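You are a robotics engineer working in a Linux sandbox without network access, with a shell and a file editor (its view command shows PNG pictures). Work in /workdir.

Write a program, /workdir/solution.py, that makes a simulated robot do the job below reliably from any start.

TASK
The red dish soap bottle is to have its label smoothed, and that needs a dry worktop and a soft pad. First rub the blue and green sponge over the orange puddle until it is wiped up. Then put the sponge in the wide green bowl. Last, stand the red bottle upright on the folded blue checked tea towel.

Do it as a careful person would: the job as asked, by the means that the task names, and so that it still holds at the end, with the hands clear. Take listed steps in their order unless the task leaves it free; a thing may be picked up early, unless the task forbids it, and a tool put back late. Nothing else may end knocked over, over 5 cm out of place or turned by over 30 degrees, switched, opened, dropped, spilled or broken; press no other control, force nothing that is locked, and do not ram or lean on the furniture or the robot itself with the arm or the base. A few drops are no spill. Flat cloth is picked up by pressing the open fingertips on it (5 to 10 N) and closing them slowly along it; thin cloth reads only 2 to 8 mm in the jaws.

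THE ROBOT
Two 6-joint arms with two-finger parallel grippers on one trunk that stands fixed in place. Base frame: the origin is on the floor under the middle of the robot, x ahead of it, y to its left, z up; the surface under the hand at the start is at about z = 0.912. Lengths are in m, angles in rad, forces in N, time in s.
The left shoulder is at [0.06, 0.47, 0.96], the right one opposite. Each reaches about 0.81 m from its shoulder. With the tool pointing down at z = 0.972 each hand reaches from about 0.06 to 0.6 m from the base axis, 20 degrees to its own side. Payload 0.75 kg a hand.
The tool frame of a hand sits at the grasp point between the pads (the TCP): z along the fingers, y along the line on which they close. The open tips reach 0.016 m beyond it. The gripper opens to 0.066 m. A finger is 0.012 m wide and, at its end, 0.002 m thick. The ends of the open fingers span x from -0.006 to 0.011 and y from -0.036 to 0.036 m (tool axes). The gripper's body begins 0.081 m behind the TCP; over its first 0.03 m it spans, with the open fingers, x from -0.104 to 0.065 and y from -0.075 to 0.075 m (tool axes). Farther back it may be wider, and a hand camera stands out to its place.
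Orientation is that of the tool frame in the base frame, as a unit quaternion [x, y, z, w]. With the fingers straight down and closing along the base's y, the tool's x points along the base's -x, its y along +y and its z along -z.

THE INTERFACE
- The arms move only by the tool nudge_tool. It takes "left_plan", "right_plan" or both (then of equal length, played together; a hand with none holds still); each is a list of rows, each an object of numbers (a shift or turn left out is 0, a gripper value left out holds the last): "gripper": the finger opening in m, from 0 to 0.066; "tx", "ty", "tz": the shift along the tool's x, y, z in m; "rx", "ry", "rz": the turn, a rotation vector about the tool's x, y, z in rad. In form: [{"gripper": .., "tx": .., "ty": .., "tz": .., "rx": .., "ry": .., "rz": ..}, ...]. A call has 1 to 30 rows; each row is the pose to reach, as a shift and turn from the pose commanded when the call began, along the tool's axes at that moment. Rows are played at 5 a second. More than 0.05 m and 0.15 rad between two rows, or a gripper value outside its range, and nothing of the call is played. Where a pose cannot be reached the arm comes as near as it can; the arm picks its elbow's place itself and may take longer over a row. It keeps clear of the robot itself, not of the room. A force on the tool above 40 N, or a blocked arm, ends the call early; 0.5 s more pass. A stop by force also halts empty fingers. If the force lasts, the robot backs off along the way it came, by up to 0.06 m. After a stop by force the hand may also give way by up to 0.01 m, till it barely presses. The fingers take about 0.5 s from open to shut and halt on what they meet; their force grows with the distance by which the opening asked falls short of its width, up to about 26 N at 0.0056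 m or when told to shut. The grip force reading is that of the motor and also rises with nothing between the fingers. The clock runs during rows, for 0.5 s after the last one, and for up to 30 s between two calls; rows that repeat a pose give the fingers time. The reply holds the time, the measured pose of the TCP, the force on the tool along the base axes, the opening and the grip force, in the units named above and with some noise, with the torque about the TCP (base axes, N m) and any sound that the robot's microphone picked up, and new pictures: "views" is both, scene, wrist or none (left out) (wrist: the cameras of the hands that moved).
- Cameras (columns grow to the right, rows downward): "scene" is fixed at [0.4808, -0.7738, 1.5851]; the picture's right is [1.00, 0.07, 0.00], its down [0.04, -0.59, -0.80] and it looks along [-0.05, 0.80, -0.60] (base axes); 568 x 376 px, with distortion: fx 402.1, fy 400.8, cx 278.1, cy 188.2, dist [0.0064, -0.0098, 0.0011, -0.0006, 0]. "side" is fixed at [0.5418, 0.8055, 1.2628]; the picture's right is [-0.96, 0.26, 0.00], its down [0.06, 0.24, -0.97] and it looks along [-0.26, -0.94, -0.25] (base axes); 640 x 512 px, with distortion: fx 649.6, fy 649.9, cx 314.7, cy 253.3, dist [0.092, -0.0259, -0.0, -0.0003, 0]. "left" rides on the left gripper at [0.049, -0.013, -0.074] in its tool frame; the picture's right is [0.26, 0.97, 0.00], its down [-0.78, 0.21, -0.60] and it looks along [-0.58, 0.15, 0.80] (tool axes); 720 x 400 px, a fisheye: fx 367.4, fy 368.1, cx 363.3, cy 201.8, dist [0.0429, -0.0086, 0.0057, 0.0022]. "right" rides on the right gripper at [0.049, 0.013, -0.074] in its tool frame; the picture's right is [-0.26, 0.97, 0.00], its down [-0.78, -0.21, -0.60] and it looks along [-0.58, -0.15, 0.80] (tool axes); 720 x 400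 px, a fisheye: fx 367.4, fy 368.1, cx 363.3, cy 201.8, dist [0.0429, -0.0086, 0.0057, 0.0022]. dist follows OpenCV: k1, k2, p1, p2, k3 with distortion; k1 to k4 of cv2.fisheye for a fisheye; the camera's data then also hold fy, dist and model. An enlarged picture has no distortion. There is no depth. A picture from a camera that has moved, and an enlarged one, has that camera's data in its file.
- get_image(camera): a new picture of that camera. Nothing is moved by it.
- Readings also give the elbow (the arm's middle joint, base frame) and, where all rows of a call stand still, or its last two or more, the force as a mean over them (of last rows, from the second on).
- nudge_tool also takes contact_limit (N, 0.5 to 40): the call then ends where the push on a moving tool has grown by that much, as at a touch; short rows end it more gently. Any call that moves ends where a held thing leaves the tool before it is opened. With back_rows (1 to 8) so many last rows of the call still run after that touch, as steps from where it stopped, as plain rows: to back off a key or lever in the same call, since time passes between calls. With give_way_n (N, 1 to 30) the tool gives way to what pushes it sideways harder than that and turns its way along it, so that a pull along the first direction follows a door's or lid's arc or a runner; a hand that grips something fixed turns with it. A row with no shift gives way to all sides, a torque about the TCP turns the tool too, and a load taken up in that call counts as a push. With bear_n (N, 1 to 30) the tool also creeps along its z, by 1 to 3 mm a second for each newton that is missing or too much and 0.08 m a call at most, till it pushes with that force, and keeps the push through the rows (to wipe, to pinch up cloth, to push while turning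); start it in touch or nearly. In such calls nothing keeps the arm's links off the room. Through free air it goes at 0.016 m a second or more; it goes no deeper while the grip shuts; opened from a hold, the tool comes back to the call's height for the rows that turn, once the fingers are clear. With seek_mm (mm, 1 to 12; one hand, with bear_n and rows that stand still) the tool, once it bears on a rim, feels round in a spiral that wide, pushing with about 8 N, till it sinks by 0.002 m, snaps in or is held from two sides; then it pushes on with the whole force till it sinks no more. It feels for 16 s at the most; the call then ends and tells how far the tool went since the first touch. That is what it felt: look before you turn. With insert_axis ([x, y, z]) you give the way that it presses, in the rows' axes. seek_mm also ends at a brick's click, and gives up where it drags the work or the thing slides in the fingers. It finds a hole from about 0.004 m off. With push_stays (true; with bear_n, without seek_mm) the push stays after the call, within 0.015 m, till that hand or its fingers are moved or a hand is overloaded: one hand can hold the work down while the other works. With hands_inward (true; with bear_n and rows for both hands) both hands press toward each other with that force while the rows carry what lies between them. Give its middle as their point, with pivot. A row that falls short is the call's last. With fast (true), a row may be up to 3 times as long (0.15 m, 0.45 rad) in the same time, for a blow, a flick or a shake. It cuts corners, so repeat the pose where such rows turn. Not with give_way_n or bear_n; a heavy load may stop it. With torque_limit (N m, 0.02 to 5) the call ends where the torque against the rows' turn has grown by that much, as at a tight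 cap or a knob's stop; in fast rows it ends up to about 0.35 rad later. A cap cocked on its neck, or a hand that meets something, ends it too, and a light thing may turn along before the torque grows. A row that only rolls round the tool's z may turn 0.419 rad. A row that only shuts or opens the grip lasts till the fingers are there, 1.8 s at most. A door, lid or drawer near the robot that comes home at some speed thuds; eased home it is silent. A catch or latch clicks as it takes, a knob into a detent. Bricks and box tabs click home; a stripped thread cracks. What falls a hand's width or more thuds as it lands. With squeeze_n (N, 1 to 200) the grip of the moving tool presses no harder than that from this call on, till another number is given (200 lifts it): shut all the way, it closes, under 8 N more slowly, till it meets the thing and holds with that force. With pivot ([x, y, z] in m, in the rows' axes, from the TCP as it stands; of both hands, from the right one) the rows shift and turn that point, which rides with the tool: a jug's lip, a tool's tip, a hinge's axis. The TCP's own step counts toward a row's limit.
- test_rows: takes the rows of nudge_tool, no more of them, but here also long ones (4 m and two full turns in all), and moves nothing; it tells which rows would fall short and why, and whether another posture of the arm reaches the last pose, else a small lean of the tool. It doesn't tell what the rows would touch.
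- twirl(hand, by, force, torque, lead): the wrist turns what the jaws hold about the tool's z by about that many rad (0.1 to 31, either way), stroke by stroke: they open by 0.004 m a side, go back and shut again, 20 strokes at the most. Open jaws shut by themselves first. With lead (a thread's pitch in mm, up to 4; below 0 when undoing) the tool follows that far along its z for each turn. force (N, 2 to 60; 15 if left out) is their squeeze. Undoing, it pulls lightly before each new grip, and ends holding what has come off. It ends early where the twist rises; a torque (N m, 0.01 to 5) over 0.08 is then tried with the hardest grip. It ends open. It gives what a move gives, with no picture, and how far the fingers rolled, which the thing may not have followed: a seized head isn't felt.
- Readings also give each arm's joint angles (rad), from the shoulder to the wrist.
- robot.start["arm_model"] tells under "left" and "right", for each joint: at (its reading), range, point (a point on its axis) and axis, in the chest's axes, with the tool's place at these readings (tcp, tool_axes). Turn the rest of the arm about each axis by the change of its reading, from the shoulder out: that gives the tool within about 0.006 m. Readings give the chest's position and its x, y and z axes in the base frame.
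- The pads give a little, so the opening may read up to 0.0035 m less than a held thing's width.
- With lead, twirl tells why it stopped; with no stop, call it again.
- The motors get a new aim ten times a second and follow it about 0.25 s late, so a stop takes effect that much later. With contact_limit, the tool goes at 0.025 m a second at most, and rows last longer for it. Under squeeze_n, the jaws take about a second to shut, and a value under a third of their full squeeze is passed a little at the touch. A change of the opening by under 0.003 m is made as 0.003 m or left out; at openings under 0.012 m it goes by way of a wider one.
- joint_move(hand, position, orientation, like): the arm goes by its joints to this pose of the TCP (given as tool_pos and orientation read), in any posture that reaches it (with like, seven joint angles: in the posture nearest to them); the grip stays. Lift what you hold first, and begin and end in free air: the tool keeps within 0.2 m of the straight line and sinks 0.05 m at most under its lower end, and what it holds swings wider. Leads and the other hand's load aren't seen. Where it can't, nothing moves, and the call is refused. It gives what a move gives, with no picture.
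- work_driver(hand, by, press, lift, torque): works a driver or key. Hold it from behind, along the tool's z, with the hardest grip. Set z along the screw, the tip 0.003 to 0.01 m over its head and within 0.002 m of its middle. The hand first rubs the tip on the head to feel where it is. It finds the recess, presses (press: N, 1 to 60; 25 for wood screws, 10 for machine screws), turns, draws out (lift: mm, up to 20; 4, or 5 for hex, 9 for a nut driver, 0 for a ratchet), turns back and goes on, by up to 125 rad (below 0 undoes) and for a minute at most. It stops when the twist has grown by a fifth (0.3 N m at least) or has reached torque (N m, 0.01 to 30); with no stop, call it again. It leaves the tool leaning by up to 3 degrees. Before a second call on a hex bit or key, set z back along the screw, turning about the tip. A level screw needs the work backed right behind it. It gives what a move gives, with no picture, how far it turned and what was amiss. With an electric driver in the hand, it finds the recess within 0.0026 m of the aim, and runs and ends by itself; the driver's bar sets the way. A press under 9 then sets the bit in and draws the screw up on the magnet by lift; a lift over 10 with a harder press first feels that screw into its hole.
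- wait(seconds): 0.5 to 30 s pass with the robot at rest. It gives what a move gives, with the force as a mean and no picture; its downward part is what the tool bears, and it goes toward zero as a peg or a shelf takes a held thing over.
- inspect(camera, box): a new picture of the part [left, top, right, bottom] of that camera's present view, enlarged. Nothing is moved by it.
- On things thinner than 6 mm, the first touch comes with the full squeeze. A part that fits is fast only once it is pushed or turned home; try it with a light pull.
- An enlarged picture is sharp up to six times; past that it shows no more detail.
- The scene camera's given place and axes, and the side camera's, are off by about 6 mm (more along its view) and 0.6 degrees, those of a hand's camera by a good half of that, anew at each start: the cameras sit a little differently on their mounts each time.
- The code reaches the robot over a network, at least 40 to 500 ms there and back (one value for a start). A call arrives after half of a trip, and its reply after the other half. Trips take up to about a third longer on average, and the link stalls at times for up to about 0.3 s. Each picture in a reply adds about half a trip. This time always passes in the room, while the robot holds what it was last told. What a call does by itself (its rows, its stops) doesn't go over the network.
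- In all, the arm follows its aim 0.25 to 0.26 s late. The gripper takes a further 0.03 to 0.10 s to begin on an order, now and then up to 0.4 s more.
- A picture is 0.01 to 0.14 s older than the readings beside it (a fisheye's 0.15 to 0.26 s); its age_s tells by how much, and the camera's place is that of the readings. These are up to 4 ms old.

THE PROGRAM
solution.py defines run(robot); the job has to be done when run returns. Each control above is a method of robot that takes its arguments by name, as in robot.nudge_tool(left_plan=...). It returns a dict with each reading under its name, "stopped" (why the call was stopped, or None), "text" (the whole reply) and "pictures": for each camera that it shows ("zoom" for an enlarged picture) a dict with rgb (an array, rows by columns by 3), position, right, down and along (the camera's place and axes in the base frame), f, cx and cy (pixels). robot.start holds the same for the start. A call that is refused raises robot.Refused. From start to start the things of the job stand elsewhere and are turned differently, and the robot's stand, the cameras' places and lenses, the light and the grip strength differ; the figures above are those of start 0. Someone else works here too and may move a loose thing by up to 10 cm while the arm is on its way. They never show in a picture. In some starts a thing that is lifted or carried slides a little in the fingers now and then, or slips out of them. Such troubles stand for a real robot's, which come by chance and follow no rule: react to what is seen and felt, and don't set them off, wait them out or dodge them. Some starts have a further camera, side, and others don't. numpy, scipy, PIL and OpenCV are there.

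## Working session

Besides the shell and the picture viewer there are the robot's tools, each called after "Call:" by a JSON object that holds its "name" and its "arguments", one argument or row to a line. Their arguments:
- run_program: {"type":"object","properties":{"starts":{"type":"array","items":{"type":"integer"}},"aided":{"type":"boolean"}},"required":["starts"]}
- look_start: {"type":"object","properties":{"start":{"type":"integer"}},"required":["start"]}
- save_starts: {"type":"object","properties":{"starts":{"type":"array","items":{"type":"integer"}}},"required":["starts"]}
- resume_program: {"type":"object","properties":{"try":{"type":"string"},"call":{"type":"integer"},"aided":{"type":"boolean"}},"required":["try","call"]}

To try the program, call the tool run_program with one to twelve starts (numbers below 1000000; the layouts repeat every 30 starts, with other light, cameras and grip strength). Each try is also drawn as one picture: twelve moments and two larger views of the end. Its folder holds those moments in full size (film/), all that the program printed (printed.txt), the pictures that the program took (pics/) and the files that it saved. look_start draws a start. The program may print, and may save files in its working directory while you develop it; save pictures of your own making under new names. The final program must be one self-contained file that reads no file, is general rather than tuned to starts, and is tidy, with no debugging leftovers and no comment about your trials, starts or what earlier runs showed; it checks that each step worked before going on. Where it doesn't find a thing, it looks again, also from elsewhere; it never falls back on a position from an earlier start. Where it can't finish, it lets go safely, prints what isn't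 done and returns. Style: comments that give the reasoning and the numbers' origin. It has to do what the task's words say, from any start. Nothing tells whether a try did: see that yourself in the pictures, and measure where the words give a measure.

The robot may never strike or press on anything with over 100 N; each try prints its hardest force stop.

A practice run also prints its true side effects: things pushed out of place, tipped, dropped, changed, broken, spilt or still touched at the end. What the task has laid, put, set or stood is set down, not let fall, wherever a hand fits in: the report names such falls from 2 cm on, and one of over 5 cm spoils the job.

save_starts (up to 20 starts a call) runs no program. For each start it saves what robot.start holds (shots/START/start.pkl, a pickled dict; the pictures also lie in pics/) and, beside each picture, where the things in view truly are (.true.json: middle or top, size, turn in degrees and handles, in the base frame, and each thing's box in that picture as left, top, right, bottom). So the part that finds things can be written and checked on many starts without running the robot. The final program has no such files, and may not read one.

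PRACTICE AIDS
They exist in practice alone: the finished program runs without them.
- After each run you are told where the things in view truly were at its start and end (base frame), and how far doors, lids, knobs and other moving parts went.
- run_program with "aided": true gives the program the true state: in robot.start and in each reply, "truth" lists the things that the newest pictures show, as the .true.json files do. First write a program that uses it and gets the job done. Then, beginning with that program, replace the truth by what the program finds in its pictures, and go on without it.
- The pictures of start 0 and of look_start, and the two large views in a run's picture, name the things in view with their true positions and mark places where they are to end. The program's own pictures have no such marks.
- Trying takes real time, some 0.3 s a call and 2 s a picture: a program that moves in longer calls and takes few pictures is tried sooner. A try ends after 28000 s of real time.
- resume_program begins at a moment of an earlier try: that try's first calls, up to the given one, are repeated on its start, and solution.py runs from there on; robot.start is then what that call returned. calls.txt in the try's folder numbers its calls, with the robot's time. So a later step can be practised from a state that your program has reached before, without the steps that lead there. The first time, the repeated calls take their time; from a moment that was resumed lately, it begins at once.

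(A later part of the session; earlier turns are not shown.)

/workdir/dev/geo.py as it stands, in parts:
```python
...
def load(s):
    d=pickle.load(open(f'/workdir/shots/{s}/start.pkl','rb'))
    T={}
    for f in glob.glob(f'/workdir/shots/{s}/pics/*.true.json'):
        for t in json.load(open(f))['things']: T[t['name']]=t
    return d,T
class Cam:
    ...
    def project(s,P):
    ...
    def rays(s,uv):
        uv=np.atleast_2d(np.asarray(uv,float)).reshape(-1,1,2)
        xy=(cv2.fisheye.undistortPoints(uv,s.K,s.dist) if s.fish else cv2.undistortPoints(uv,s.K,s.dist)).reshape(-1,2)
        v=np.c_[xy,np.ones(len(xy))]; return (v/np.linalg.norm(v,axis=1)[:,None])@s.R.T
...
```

```bash
cd /workdir; ls runs/003_start0 runs/003_start0/pics; cut -c1-230 runs/003_start0/printed.txt | head -42; head -5 runs/003_start0/calls.txt
```

```text
runs/003_start0:
calls.txt
film
film.png
pics
printed.txt
solution.py

runs/003_start0/pics:
000_left.json
000_left.png
000_right.json
000_right.png
000_scene.json
000_scene.png
000_side.json
000_side.png
001_right.json
001_right.png
001_scene.json
001_scene.png
002_right.json
002_right.png
027_right.json
027_right.png
028_side.json
028_side.png
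029_zoom.json
029_zoom.png
/workdir/runs/003_start0 True
<class 'list'> [{'name': 'block sponge', 'centre': [0.28, -0.316, 0.928], 'corners': [[0.321, -0.281, 0.941], [0.263, -0.265, 0.915], [0.239, -0.351, 0.915], [0.297, -0.367, 0.915]], 'top_z': 0.944}, {'name': 'pasta bowl', 'centre
hover t 3.1 cmd [ 0.2636 -0.3748  1.0518] err mm [ 2.4 -1.1  0.5] rot [ 0.3  0.2 -0.3] F [11.4, 1.2, 4.4] w 0.0659 0.1 q [0.016, -0.593, 0.0, 2.21, 0.478, 1.4, -1.33] None 6.4
time: 3.1
left_tool_pos: [0.2789, 0.0811, 1.1481]
left_orientation: [0.001, 1.0, 0.004, -0.003]
left_wrist_force: [-4.9, 6.9, -5.4]
left_moment: [-0.24, -0.12, 0.01]
left_gripper_width: 0.0659
left_grasp_force: 0.0
left_joint angles: [1.058, 0.454, 0.0, 0.616, 0.0, 2.082, 1.056]
left_elbow: [0.1511, 0.3088, 1.2029]
right_tool_pos: [0.266, -0.3759, 1.0523]
right_orientation: [-0.584, 0.774, 0.149, 0.193]
right_wrist_force: [11.4, 1.2, 4.4]
right_moment: [-0.1, -0.34, -0.18]
right_gripper_width: 0.0659
right_grasp_force: 0.1
right_joint angles: [0.016, -0.593, 0.0, 2.21, 0.478, 1.4, -1.33]
right_elbow: [-0.058, -0.4719, 1.242]
right joints allow a turn about the tool's z of: [4.363, -1.571]
chest position: [0.0001, 0.0001, 0.96]
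chest axes: [[1.0, 0.0, 0.0], [0.0, 1.0, 0.0], [0.0, 0.0, 1.0]]
h70 t 5.0 cmd [ 0.2712 -0.3477  0.9988] err mm [-1.1 -1.5  5.2] rot [ 0.4 -0.8  0. ] F [-0.5, -2.6, 7.8] w 0.0659 0.1 q [0.157, -0.555, 0.0, 2.351, 0.49, 1.161, -1.3] None 4.0
y+2 t 6.2 cmd [ 0.2692 -0.3471  0.9988] err mm [ 0.1 -1.   3.8] rot [ 0.5 -0.5 -0.1] F [4.2, -0.7, 6.2] w 0.0659 0.1 q [0.164, -0.553, 0.0, 2.356, 0.49, 1.157, -1.295] None 1.6
y+2 t 7.3 cmd [ 0.2673 -0.3466  0.9988] err mm [ 0.5 -0.8  1.6] rot [ 0.6 -0.3  0. ] F [6.5, -1.4, 5.8] w 0.0659 0.1 q [0.166, -0.555, 0.0, 2.361, 0.494, 1.154, -1.297] None 1.3
y+2 t 8.4 cmd [ 0.2654 -0.346   0.9988] err mm [ 0.4 -0.2  0.4] rot [0.6 0.1 0.1] F [10.1, -0.8, 4.8] w 0.0659 0.1 q [0.173, -0.555, 0.0, 2.367, 0.494, 1.154, -1.292] None 1.4
y+2 t 9.5 cmd [ 0.2635 -0.3455  0.9988] err mm [ 0.9 -0.7 -0.8] rot [0.6 0.4 0.1] F [12.6, 0.3, 3.4] w 0.0659 0.2 q [0.175, -0.555, 0.0, 2.372, 0.494, 1.154, -1.288] None 2.3
y-2 t 10.6 cmd [ 0.2654 -0.346   0.9988] err mm [-1.1 -0.2 -1. ] rot [0.6 0.4 0.1] F [5.8, -0.2, 0.0] w 0.0659 0.0 q [0.175, -0.557, 0.0, 2.372, 0.494, 1.154, -1.288] None 1.7
y-2 t 11.8 cmd [ 0.2673 -0.3466  0.9988] err mm [-2.8  0.2 -0.9] rot [0.6 0.4 0.1] F [-1.2, 1.1, -2.7] w 0.0659 0.1 q [0.173, -0.557, 0.0, 2.372, 0.494, 1.154, -1.29] None 1.4
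y-2 t 12.8 cmd [ 0.2692 -0.3471  0.9988] err mm [-4.   0.2 -0.5] rot [0.5 0.2 0.1] F [-9.3, -0.9, -4.6] w 0.0659 0.0 q [0.169, -0.557, 0.0, 2.372, 0.494, 1.154, -1.293] None 1.7
y-2 t 13.9 cmd [ 0.2712 -0.3477  0.9988] err mm [-4.5 -0.6 -1.1] rot [0.6 0.1 0.1] F [-11.1, -0.8, -5.1] w 0.0659 0.2 q [0.161, -0.552, 0.0, 2.37, 0.496, 1.154, -1.304] None 1.6
y-2 t 15.1 cmd [ 0.2731 -0.3482  0.9988] err mm [-4.6 -0.3 -0.5] rot [0.7 0.  0. ] F [-10.5, -0.7, -4.3] w 0.0659 0.0 q [0.159, -0.546, 0.0, 2.365, 0.497, 1.154, -1.306] None 2.1
y-2 t 16.2 cmd [ 0.275  -0.3487  0.9988] err mm [-4.6 -0.6 -0.9] rot [0.7 0.  0. ] F [-11.7, -1.0, -5.5] w 0.0659 0.1 q [0.152, -0.539, 0.0, 2.361, 0.497, 1.152, -1.312] None 1.5
z+3 t 17.3 cmd [ 0.275  -0.3487  1.0018] err mm [-3.5 -0.4 -1.7] rot [ 0.7 -0.1  0. ] F [-8.1, -1.3, -6.7] w 0.0659 0.0 q [0.152, -0.539, 0.0, 2.354, 0.499, 1.155, -1.312] None 1.5
z+3 t 18.4 cmd [ 0.275  -0.3487  1.0048] err mm [-3.3 -0.2 -2.4] rot [ 0.8  0.1 -0. ] F [-6.8, -0.3, -7.8] w 0.0659 0.0 q [0.152, -0.539, 0.0, 2.346, 0.497, 1.166, -1.307] None 1.3
z+3 t 19.5 cmd [ 0.275  -0.3487  1.0078] err mm [-3.4 -0.2 -2.5] rot [0.7 0.1 0.2] F [-4.6, 0.4, -8.3] w 0.0659 0.0 q [0.152, -0.539, 0.0, 2.335, 0.496, 1.178, -1.304] None 1.5
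z-3 t 20.6 cmd [ 0.275  -0.3487  1.0048] err mm [-2.9 -0.3  0.8] rot [0.8 0.1 0.1] F [-1.5, -0.1, 1.1] w 0.0659 0.0 q [0.152, -0.539, 0.0, 2.335, 0.496, 1.176, -1.304] None 1.8
z-3 t 21.6 cmd [ 0.275  -0.3487  1.0018] err mm [-0.5 -0.4  3.9] rot [ 0.8 -0.6 -0.1] F [1.4, -1.7, 7.1] w 0.0659 0.1 q [0.152, -0.538, 0.0, 2.335, 0.496, 1.164, -1.306] None 1.2
z-3 t 22.7 cmd [ 0.275  -0.3487  0.9988] err mm [-0.9 -0.4  4.3] rot [ 0.8 -0.6 -0.1] F [1.2, -1.3, 8.5] w 0.0659 0.0 q [0.152, -0.538, 0.0, 2.344, 0.497, 1.155, -1.311] None 1.4
still t 26.7 cmd [ 0.275  -0.3487  0.9988] err mm [-1.3 -0.5  3.5] rot [ 0.6 -0.4 -0.2] F [-0.4, -0.9, 4.3] w 0.0659 0.1 q [0.152, -0.538, 0.0, 2.347, 0.497, 1.154, -1.311] None 2.2
corr t 27.8 cmd [ 0.275  -0.3381  0.9777] err mm [-0.2 -0.8  6.1] rot [ 0.7 -0.9  0.2] F [0.8, -2.2, 7.4] w 0.0659 0.1 q [0.204, -0.51, 0.0, 2.393, 0.508, 1.061, -1.307] None 1.4
1 3.1 s nudge_tool
2 5.0 s nudge_tool
3 6.2 s nudge_tool
4 7.3 s nudge_tool
5 8.4 s nudge_tool
```

View /workdir/runs/003_start0/film.png

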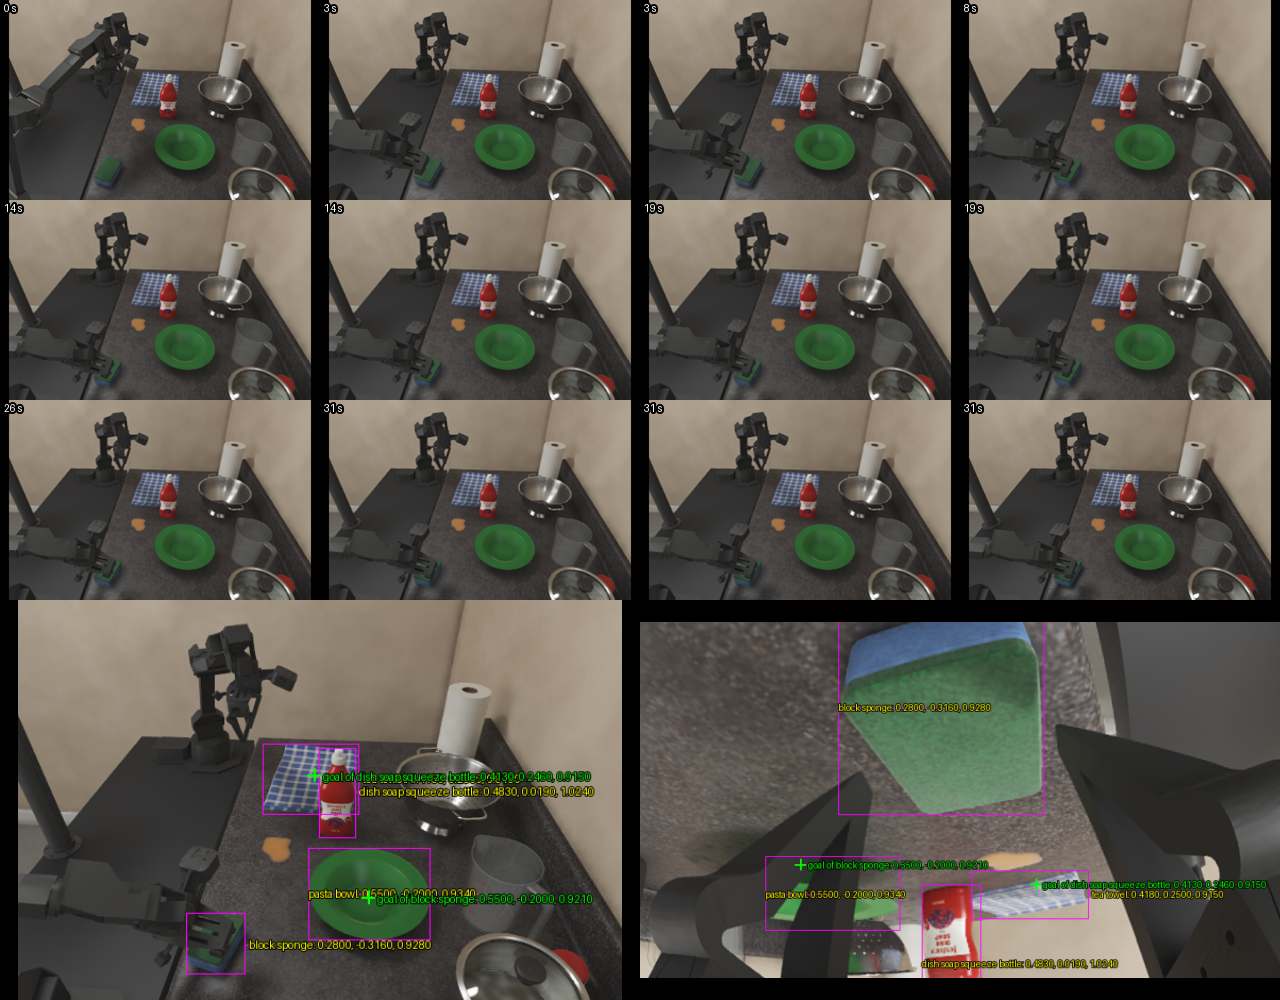

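```bash
cd /workdir; python3 - <<'E'
import sys; sys.path.insert(0,'dev')
from geo import *
np.set_printoptions(precision=4,suppress=True,linewidth=200)
for s in range(0,40,3):
    d,T=load(s)
    for side in ['right','left']:
        p=d['pictures'][side]; c=Cam(p); R=Rot.from_quat(d[side+'_orientation']).as_matrix()
        print(s,side,p['f'],p['cx'],p['cy'],p['dist'],R.T@(c.pos-d[side+'_tool_pos']),R.T@c.R[:,2],R.T@c.R[:,0]) if side=='right' or s<7 else 0
ims=[]
for s in range(1,13):
    d,T=load(s); side='right'; c=Cam(d['pictures'][side]); R=Rot.from_quat(d[side+'_orientation']).as_matrix()
    im=np.clip(c.rgb[:,:,::-1]*1.8,0,255).astype(np.uint8).copy()
    for y in (-.033,.033):
        for x in (-.006,0,.011):
            u=c.project(d[side+'_tool_pos']+R@[x,y,0.016])[0]; cv2.circle(im,tuple(int(round(a)) for a in u),2,(0,255,255),-1)
    ims.append(cv2.resize(im,(540,300),interpolation=cv2.INTER_AREA))
cv2.imwrite('dev/b.png',np.vstack([np.hstack(ims[i:i+3]) for i in range(0,12,3)]))
E
```

```text
0 right 367.4 363.3 201.8 [ 0.0429 -0.0086  0.0057  0.0022] [ 0.0482  0.0125 -0.0732] [-0.5762 -0.1533  0.8028] [-0.2571  0.9664 -0.    ]
0 left 367.4 363.3 201.8 [ 0.0429 -0.0086  0.0057  0.0022] [ 0.0487 -0.0114 -0.0736] [-0.5777  0.1534  0.8017] [ 0.2564  0.9666 -0.0002]
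3 right 367.4 363.3 201.8 [ 0.0429 -0.0086  0.0057  0.0022] [ 0.0491  0.013  -0.0729] [-0.5755 -0.1544  0.8031] [-0.2569  0.9664  0.0018]
3 left 367.4 363.3 201.8 [ 0.0429 -0.0086  0.0057  0.0022] [ 0.048  -0.0138 -0.0737] [-0.5762  0.1513  0.8032] [0.2548 0.967  0.0006]
6 right 367.4 363.3 201.8 [ 0.0429 -0.0086  0.0057  0.0022] [ 0.0485  0.0134 -0.0733] [-0.5765 -0.1523  0.8028] [-0.2549  0.967   0.0005]
6 left 367.4 363.3 201.8 [ 0.0429 -0.0086  0.0057  0.0022] [ 0.0493 -0.0139 -0.0737] [-0.5755  0.1544  0.8031] [ 0.2582  0.9661 -0.0007]
9 right 367.4 363.3 201.8 [ 0.0429 -0.0086  0.0057  0.0022] [ 0.0493  0.0128 -0.0729] [-0.5751 -0.1525  0.8037] [-0.2556  0.9668  0.0005]
12 right 367.4 363.3 201.8 [ 0.0429 -0.0086  0.0057  0.0022] [ 0.0488  0.0134 -0.0725] [-0.5784 -0.1524  0.8014] [-0.2542  0.9672  0.0005]
15 right 367.4 363.3 201.8 [ 0.0429 -0.0086  0.0057  0.0022] [ 0.049   0.0125 -0.0731] [-0.5761 -0.1518  0.8031] [-0.2563  0.9666 -0.0011]
18 right 367.4 363.3 201.8 [ 0.0429 -0.0086  0.0057  0.0022] [ 0.0471  0.0119 -0.0698] [-0.5768 -0.1528  0.8025] [-0.2551  0.9669  0.0007]
21 right 367.4 363.3 201.8 [ 0.0429 -0.0086  0.0057  0.0022] [ 0.0487  0.0123 -0.0729] [-0.5762 -0.1516  0.8031] [-0.2541  0.9672  0.0002]
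24 right 367.4 363.3 201.8 [ 0.0429 -0.0086  0.0057  0.0022] [ 0.0482  0.0132 -0.0732] [-0.5781 -0.1524  0.8016] [-0.2563  0.9666 -0.001 ]
27 right 367.4 363.3 201.8 [ 0.0429 -0.0086  0.0057  0.0022] [ 0.0486  0.0126 -0.0729] [-0.5785 -0.154   0.801 ] [-0.2566  0.9665  0.0005]
30 right 367.4 363.3 201.8 [ 0.0429 -0.0086  0.0057  0.0022] [ 0.0488  0.0136 -0.0733] [-0.5777 -0.1527  0.8018] [-0.2554  0.9668  0.0001]
33 right 367.4 363.3 201.8 [ 0.0429 -0.0086  0.0057  0.0022] [ 0.049   0.0121 -0.0725] [-0.5792 -0.1542  0.8005] [-0.2579  0.9662 -0.0005]
36 right 367.4 363.3 201.8 [ 0.0429 -0.0086  0.0057  0.0022] [ 0.0491  0.0127 -0.0733] [-0.5761 -0.1535  0.8029] [-0.2574  0.9663  0.    ]
39 right 367.4 363.3 201.8 [ 0.0429 -0.0086  0.0057  0.0022] [ 0.048   0.0121 -0.0728] [-0.5781 -0.1555  0.801 ] [-0.2575  0.9663  0.0018]
```

View /workdir/dev/b.png

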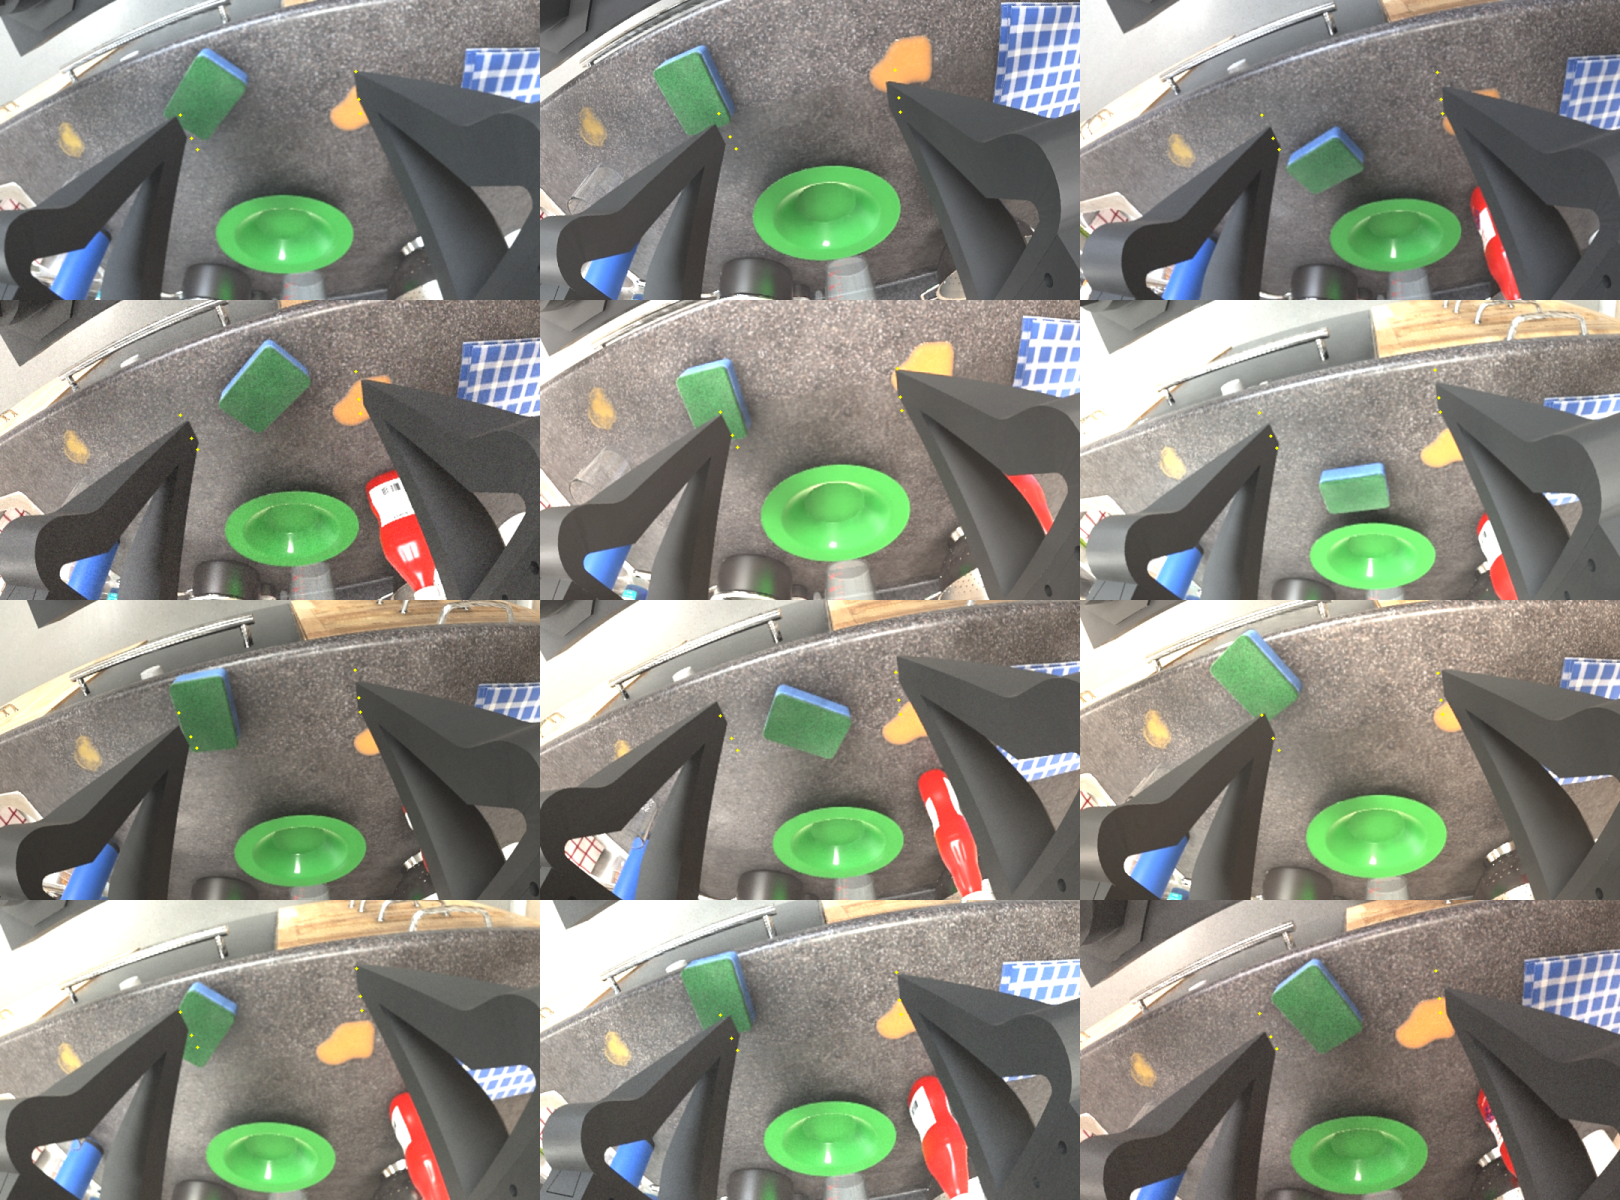

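```bash
cd /workdir; python3 - <<'E'
import sys; sys.path.insert(0,'dev')
from geo import *
rows=[]
for s,side in [(5,'right'),(5,'left'),(11,'right')]:
    d,T=load(s); c=Cam(d['pictures'][side]); R=Rot.from_quat(d[side+'_orientation']).as_matrix()
    x0=110 if side=='right' else 130
    im=np.clip(255*(c.rgb[60:300,x0:x0+490,::-1]/130.)**0.9,0,255).astype(np.uint8)
    im=cv2.resize(im,None,fx=3,fy=3,interpolation=cv2.INTER_CUBIC)
    for u in range(150,600,50):
        cv2.putText(im,str(u),((u-x0)*3,15),0,0.5,(0,255,255),1); cv2.line(im,((u-x0)*3+1,0),((u-x0)*3+1,25),(0,255,255),1)
    for v in range(100,300,50):
        cv2.putText(im,str(v),(0,(v-60)*3),0,0.5,(0,255,255),1); cv2.line(im,(0,(v-60)*3+1),(40,(v-60)*3+1),(0,255,255),1)
    rows.append(im)
cv2.imwrite('dev/b.png',np.vstack(rows[:2]))
E
```

```text
(no output)
```

View /workdir/dev/b.png

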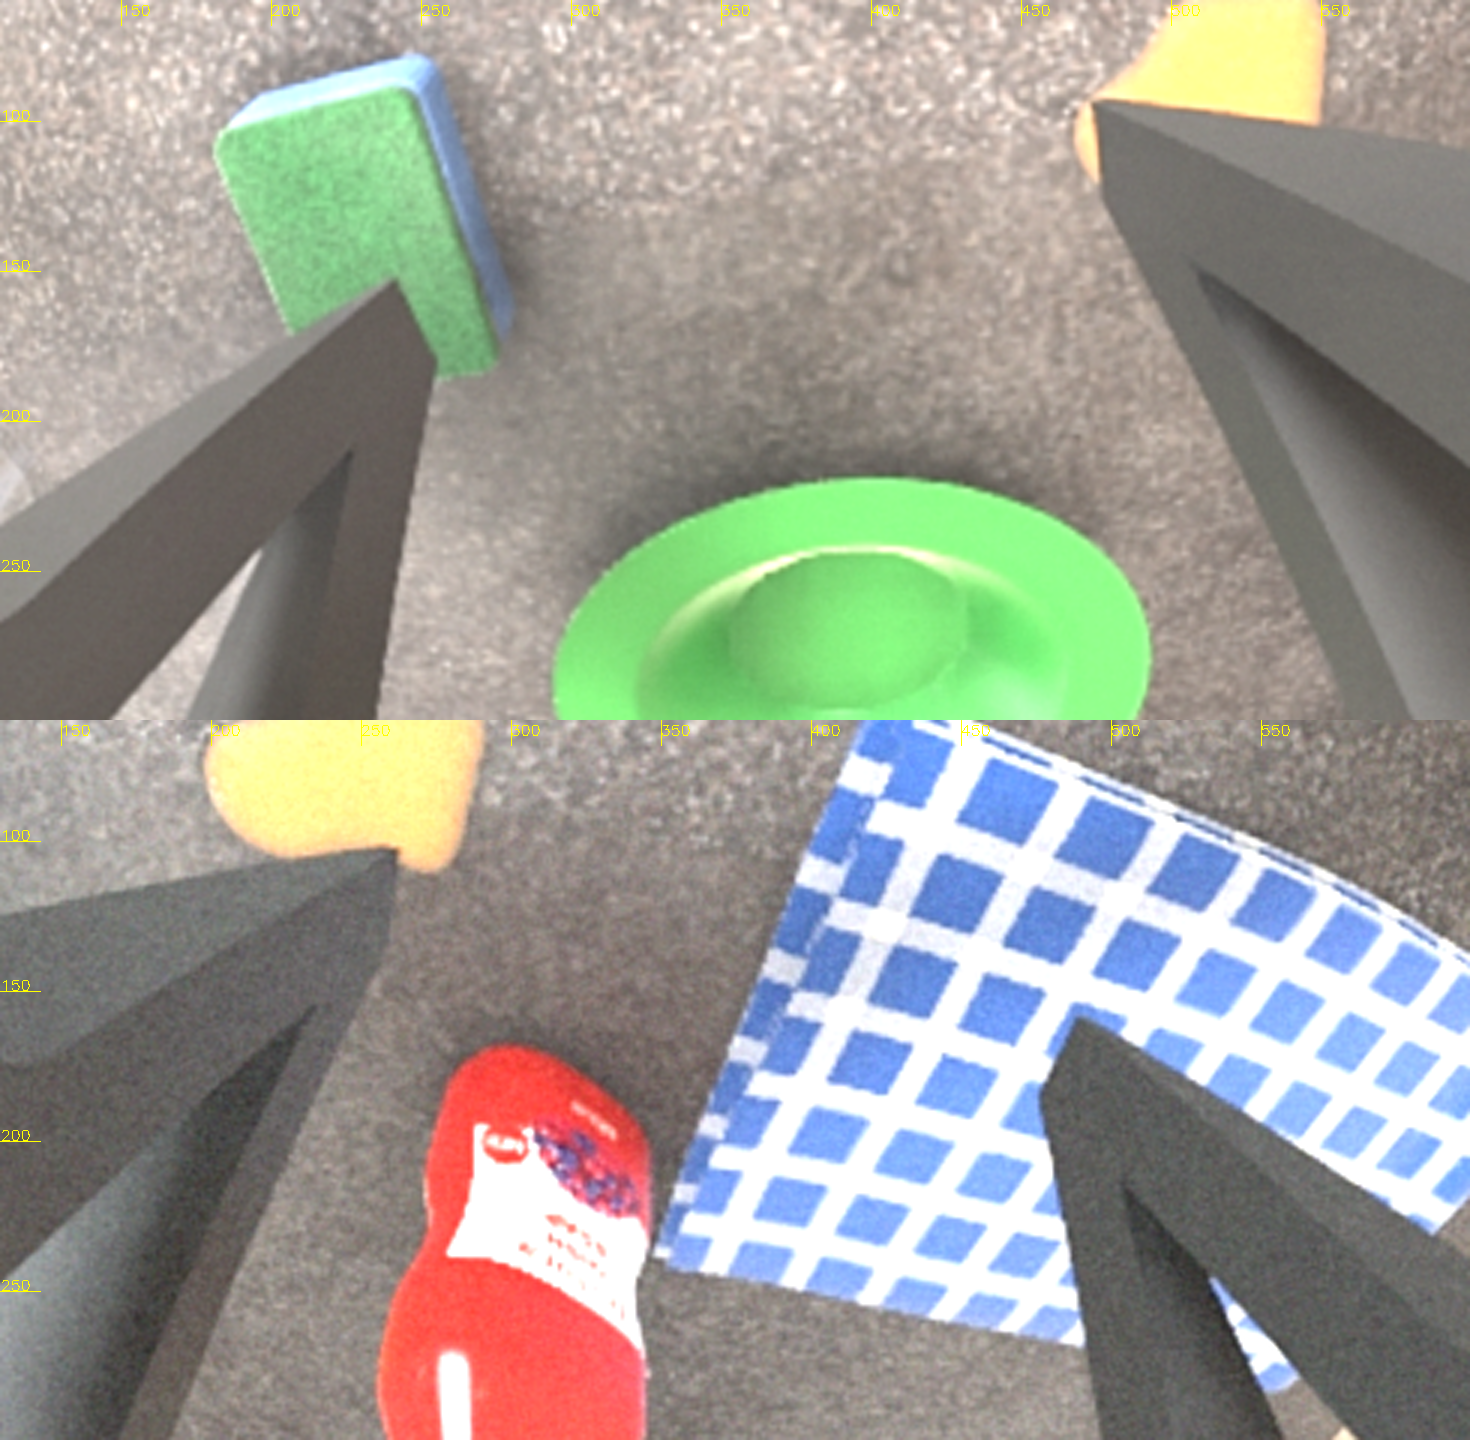

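```bash
cd /workdir; cat > dev/t2.py <<'E'
import sys; sys.path.insert(0,'dev')
from geo import *
from scipy.optimize import least_squares
np.set_printoptions(precision=4,suppress=True,linewidth=200)
d,T=load(5)
def toolcam(d,side):
    c=Cam(d['pictures'][side]); sg=1 if side=='right' else -1
    c.pos=np.array([0.0487,0.0128*sg,-0.0730]); al=np.array([-0.577,-0.153*sg,0.8023]); ri=np.array([-0.256*sg,0.9667,0])
    al/=np.linalg.norm(al); ri-=al*(al@ri); ri/=np.linalg.norm(ri); c.R=np.c_[ri,np.cross(al,ri),al]; return c
for side,obs,edges in [('right',[(242,153),(255,180),(475,93),(478,127)],[((237,299),-1),((110,266),-1),((558,299),1),((600,153),1),((110,234),-2),((600,108),2)]),
  ('left',[(262,103),(258,137),(488,159),(477,185)],[((184,299),-1),((140,174),-1),((496,299),1),((130,124),-2),((606,230),2)])]:
    c=toolcam(d,side); p0=c.pos.copy()
    def f(v):
        c.pos=p0+v[:3]; P=np.array([[v[3],-.033,.016],[-v[3],-.033,.016],[v[3],.033,.016],[-v[3],.033,.016]])
        return (c.project(P)-obs).ravel()
    r=least_squares(f,[0,0,0,0.006]); print(side,r.x,f(r.x).round(1))
    for uv,sg in edges:
        v=c.rays(uv)[0]
        if abs(sg)==1: print(' inner',sg,c.pos+v*(sg*.033-c.pos[1])/v[1])
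        else:
            for y in (.04,.045,.05): print('   outer',sg,c.pos+v*(sg/2*y-c.pos[1])/v[1])
E
python3 dev/t2.py
```

```text
right [-0.0056  0.0003 -0.0004  0.0049] [-0.6 -1.5 -0.  -0.8 -0.2  1.6  0.7  0.6]
 inner -1 [-0.0144 -0.033  -0.0213]
 inner -1 [ 0.0182 -0.033  -0.0415]
 inner 1 [-0.0101  0.033  -0.0386]
 inner 1 [ 0.0213  0.033  -0.0434]
   outer -2 [ 0.018  -0.04   -0.0321]
   outer -2 [ 0.0156 -0.045  -0.0282]
   outer -2 [ 0.0133 -0.05   -0.0244]
   outer 2 [ 0.0202  0.04   -0.0319]
   outer 2 [ 0.016   0.045  -0.0242]
   outer 2 [ 0.0117  0.05   -0.0165]
left [-0.0032 -0.0031 -0.0016  0.0049] [ 0.2  0.5 -0.  -1.3  1.1 -0.  -1.4  0.8]
 inner -1 [-0.0068 -0.033  -0.0396]
 inner -1 [ 0.0233 -0.033  -0.0469]
 inner 1 [-0.0131  0.033  -0.0212]
   outer -2 [ 0.0227 -0.04   -0.0369]
   outer -2 [ 0.0179 -0.045  -0.0291]
   outer -2 [ 0.0132 -0.05   -0.0213]
   outer 2 [ 0.0177  0.04   -0.0284]
   outer 2 [ 0.0153  0.045  -0.0242]
   outer 2 [ 0.0128  0.05   -0.0201]
```

```bash
cd /workdir; cat >> dev/t2.py <<'E'
print('joint fit')
D={'right':([(242,153),(255,180),(475,93),(478,127)],[((237,299),-1,'B'),((110,266),-1,'A'),((558,299),1,'B'),((600,153),1,'A'),((110,234),-1,'O'),((600,108),1,'O'),((247,235),-1,'B'),((518,213),1,'B')]),
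   'left':([(262,103),(258,137),(488,159),(477,185)],[((184,299),-1,'B'),((140,174),-1,'A'),((496,299),1,'B'),((130,124),-1,'O'),((606,230),1,'O')])}
def res(v):
    out=[]; w=v[6]
    E={'A':([w,.033,.016],[v[7],v[8],-1]),'B':([-w,.033,.016],[v[9],v[10],-1]),'O':([w,.034,.016],[v[11],v[12],-1])}
    for i,side in enumerate(D):
        c=toolcam(d,side); c.pos=c.pos+v[3*i:3*i+3]
        P=np.array([[w,-.033,.016],[-w,-.033,.016],[w,.033,.016],[-w,.033,.016]])
        out+=list((c.project(P)-D[side][0]).ravel())
        for uv,sg,k in D[side][1]:
            a,b=[np.array(t)*[1,sg,1] for t in E[k]]; n=np.cross(a-c.pos,b); n/=np.linalg.norm(n); out.append(367*n@c.rays(uv)[0])
    return np.array(out)
r=least_squares(res,[0]*6+[.005,.2,0,-.2,0,.2,.3]); print(r.x,res(r.x).round(1))
E
python3 dev/t2.py | tail -4
```

```text
   outer 2 [ 0.0153  0.045  -0.0242]
   outer 2 [ 0.0128  0.05   -0.0201]
joint fit
[-0.0054  0.0003 -0.001  -0.0033 -0.0032 -0.0013  0.005   0.1851  0.1303 -0.4064  0.1128  0.1762  0.5712] [ 0.2 -1.9  0.8 -0.9 -0.7  1.5  0.2  0.8 -0.4 -0.3  0.  -1.  -1.3 -1.5 -1.   2.5  0.2  0.4 -0.1 -1.1  1.8  0.1 -0.8  1.2  1.2 -0.7 -1.2 -1.  -1.1]
```

```bash
cd /workdir; cat > dev/t3.py <<'E'
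import sys,time; sys.path.insert(0,'dev')
from geo import *
from scipy.optimize import minimize
from scipy.ndimage import map_coordinates
np.set_printoptions(precision=4,suppress=True,linewidth=200)
def toolcam(d,side):
    c=Cam(d['pictures'][side]); sg=1 if side=='right' else -1
    c.pos=np.array([0.0487,0.0128*sg,-0.0730]); al=np.array([-0.577,-0.153*sg,0.8023]); ri=np.array([-0.256*sg,0.9667,0])
    al/=np.linalg.norm(al); ri-=al*(al@ri); ri/=np.linalg.norm(ri); c.R=np.c_[ri,np.cross(al,ri),al]; return c
def segs(m):
    xa,xb,ax,ay,bx,by,ox,oy=m; S=[]
    for sg in (-1,1):
        A=np.array([xa,.0335,.016]);B=np.array([xb,.0335,.016]);O=A+[0,.001,0]
        for a,b,n in [(A,B,2),(B,B+.036*np.array([bx,by,-1]),5),(O,O+.036*np.array([ox,oy,-1]),5),(A+.008*np.array([ax,ay,-1]),A+.04*np.array([ax,ay,-1]),3)]:
            t=(np.arange(n*8)+.5)/(n*8); S.append(((a+(b-a)*t[:,None])*[1,sg,1],np.tile((b-a)*[1,sg,1],(n*8,1))))
    return np.vstack([s[0] for s in S]),np.vstack([s[1] for s in S])
def prep(c,sig):
    g=cv2.GaussianBlur(np.log(c.rgb.astype(np.float32)+12),(0,0),sig)
    return cv2.Sobel(g,cv2.CV_32F,1,0,scale=sig/8),cv2.Sobel(g,cv2.CV_32F,0,1,scale=sig/8)
def score(c,G,m,offs):
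    P,Dr=segs(m); t=c.project(P+Dr*.01)-c.project(P); n=np.c_[-t[:,1],t[:,0]]; n/=np.linalg.norm(n,axis=1)[:,None]
    uv=c.project((P[None]-offs[:,None]).reshape(-1,3)).reshape(len(offs),-1,2).astype(np.float32)
    g=cv2.remap(G[0],uv[...,0],uv[...,1],1)*n[:,0,None]+cv2.remap(G[1],uv[...,0],uv[...,1],1)*n[:,1,None]
    g=np.linalg.norm(g.reshape(len(offs),-1,8,3).mean(2),axis=2)
    return (g/(g+.12)).mean(1)
def grid(r,n): a=np.linspace(-r,r,n); return np.stack(np.meshgrid(a,a,a),-1).reshape(-1,3)
def fit(c,m):
    o=np.zeros(3)
    for sig,r,n in [(2.0,.009,19),(1.2,.0015,9),(1.2,.0004,5)]:
        G=prep(c,sig); O=o+grid(r,n); s=score(c,G,m,O); o=O[s.argmax()]
    return o,s.max(),G
if __name__=='__main__':
    m=np.array([.0075,-.0025,.185,.13,-.406,.113,.176,.571])
    C=[toolcam(load(s)[0],side) for s in range(40) for side in ('right','left')]
    for it in range(3):
        t0=time.time(); F=[fit(c,m) for c in C]; O=np.array([f[0] for f in F])
        print('time',(time.time()-t0)/80,'mean',O[0::2].mean(0),O[1::2].mean(0),'std',O.std(0),'score',np.percentile([f[1] for f in F],[0,10,50,100]))
        r=minimize(lambda v:-np.mean([score(c,f[2],m+v*[.001,.001,.02,.02,.02,.02,.02,.02],f[0][None])[0] for c,f in zip(C,F)]),np.zeros(8),method='Powell',options=dict(maxfev=250,xtol=.02))
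        m=m+r.x*[.001,.001,.02,.02,.02,.02,.02,.02]; print(m,r.fun)
    print((O*1000).round(1).reshape(40,6)[:14])
    ims=[]
    for i in np.argsort([f[1] for f in F])[:9]:
        c=C[i]; im=np.clip(c.rgb[:,:,::-1]*1.8,0,255).astype(np.uint8).copy()
        for u in c.project(segs(m)[0]-F[i][0])[::3]: im[int(round(u[1])),int(round(u[0]))]=(0,255,255)
        ims.append(im[60:330,100:640])
    cv2.imwrite('dev/b.png',np.vstack([np.hstack(ims[i:i+3]) for i in range(0,9,3)]))
E
time python3 dev/t3.py
```

```text
time 0.20150808990001678 mean [-0.0008  0.0003 -0.0023] [-0.0006  0.0003 -0.003 ] std [0.0028 0.0022 0.0031] score [0.5    0.5434 0.5815 0.7048]
[ 0.0077 -0.0027  0.1735  0.1308 -0.3604  0.1018  0.1707  0.5497] -0.5958278433364311
time 0.19881830513477325 mean [-0.0007  0.0002 -0.0025] [-0.0006  0.0003 -0.0031] std [0.0028 0.0022 0.003 ] score [0.5128 0.5535 0.5929 0.7124]
[ 0.0078 -0.0025  0.1713  0.1309 -0.3645  0.101   0.1718  0.537 ] -0.5977020915260282
time 0.18546998798847197 mean [-0.0007  0.0002 -0.0026] [-0.0005  0.0003 -0.0033] std [0.0028 0.0022 0.0031] score [0.5144 0.5546 0.5936 0.7109]
[ 0.0078 -0.0025  0.1716  0.1308 -0.3638  0.1007  0.1722  0.5346] -0.597859684313671
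[[ 5.4  2.8 -6.2 -2.8 -3.4 -0.7]
 [-3.   1.8  0.2 -3.4  0.   2.4]
 [ 1.   5.  -2.  -1.6  0.  -1.4]
 [ 4.2 -0.6 -1.4  3.  -1.2 -6.4]
 [ 1.6 -0.8 -2.  -1.4  3.2 -5.4]
 [-2.2  0.4 -2.4  0.  -3.6 -3.6]
 [ 4.   0.8 -4.8 -1.  -1.  -5. ]
 [ 0.4  2.   1.5 -4.4  3.6 -2.9]
 [-7.8  0.  -1.7 -0.6  1.2 -4.3]
 [-2.6 -1.2 -1.1 -3.8  1.4 -2.4]
 [-5.   0.8 -1.4 -1.6  1.4 -5.6]
 [ 1.  -0.6 -5.7  2.8  2.4 -3.3]
 [ 2.6 -0.4  3.8  3.6  0.4 -8.8]
 [-5.4 -2.4  2.  -2.6  4.4 -1.2]]
real	0m58.354s
user	1m30.155s
sys	0m5.247s
```

View /workdir/dev/b.png

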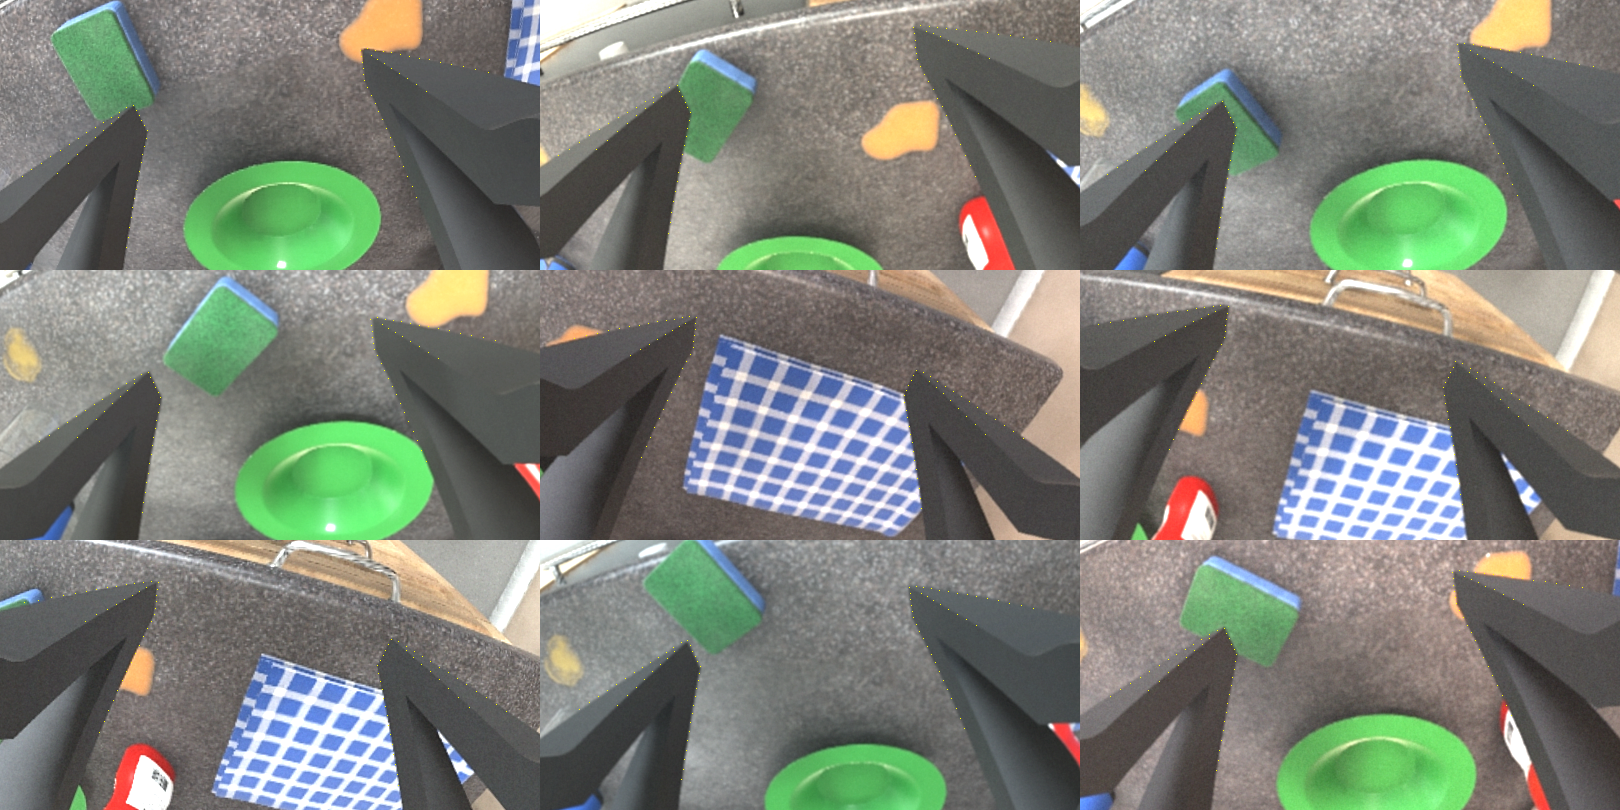

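```bash
cd /workdir; python3 - <<'E'
import sys; sys.path.insert(0,'dev')
from geo import *
cands=[]
for s in range(40):
    d,T=load(s)
    for cn in ('side',):
        c=Cam(d['pictures'][cn])
        for side in ('left','right'):
            p=np.array(d[side+'_tool_pos']); v=p+[0,0,.1]-c.pos; v/=np.linalg.norm(v)
            u=c.project([p+[0,0,.25],p]); 
            if u.min()>0 and u[:,0].max()<600 and u[:,1].max()<512: cands.append((abs(v[1]),abs(v[0]),s,cn,side,np.linalg.norm(p-c.pos)))
A=sorted([c for c in cands if (c[4]=='left')==(load(c[2])[0]['pictures']['side']['position'][1]>0)],reverse=True)[:3]; B=sorted(cands,key=lambda c:-c[1])[:3]
ims=[]
for k,(a,b,s,cn,side,dist) in enumerate(A+B):
    d,T=load(s); c=Cam(d['pictures'][cn]); p=np.array(d[side+'_tool_pos']); R=Rot.from_quat(d[side+'_orientation']).as_matrix()
    X,Z=np.meshgrid(np.arange(-.17,.13,.0006),np.arange(-.27,.04,.0006)); ax=0 if k<3 else 1
    P=p+(X.ravel()+(0 if k<3 else .02))[:,None]*R[:,ax]+Z.ravel()[:,None]*R[:,2]
    uv=c.project(P).astype(np.float32).reshape(X.shape+(2,))
    im=np.clip(cv2.remap(c.rgb,uv[...,0],uv[...,1],cv2.INTER_CUBIC)[:,:,::-1]*1.7,0,255).astype(np.uint8).copy()
    for x in np.arange(-.15,.15,.05):
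        for z in np.arange(-.25,.04,.05): cv2.circle(im,(int((x+.17-(0 if k<3 else .02))/.0006),int((z+.27)/.0006)),3 if abs(x)+abs(z)<1e-6 else 1,(0,255,255),-1)
    cv2.putText(im,f'{s} {side} {a:.2f} {b:.2f}',(3,15),0,0.5,(0,255,255),1); ims.append(im)
cv2.imwrite('dev/b.png',np.vstack([np.hstack(ims[:3]),np.hstack(ims[3:])]))
E
```

```text
(no output)
```

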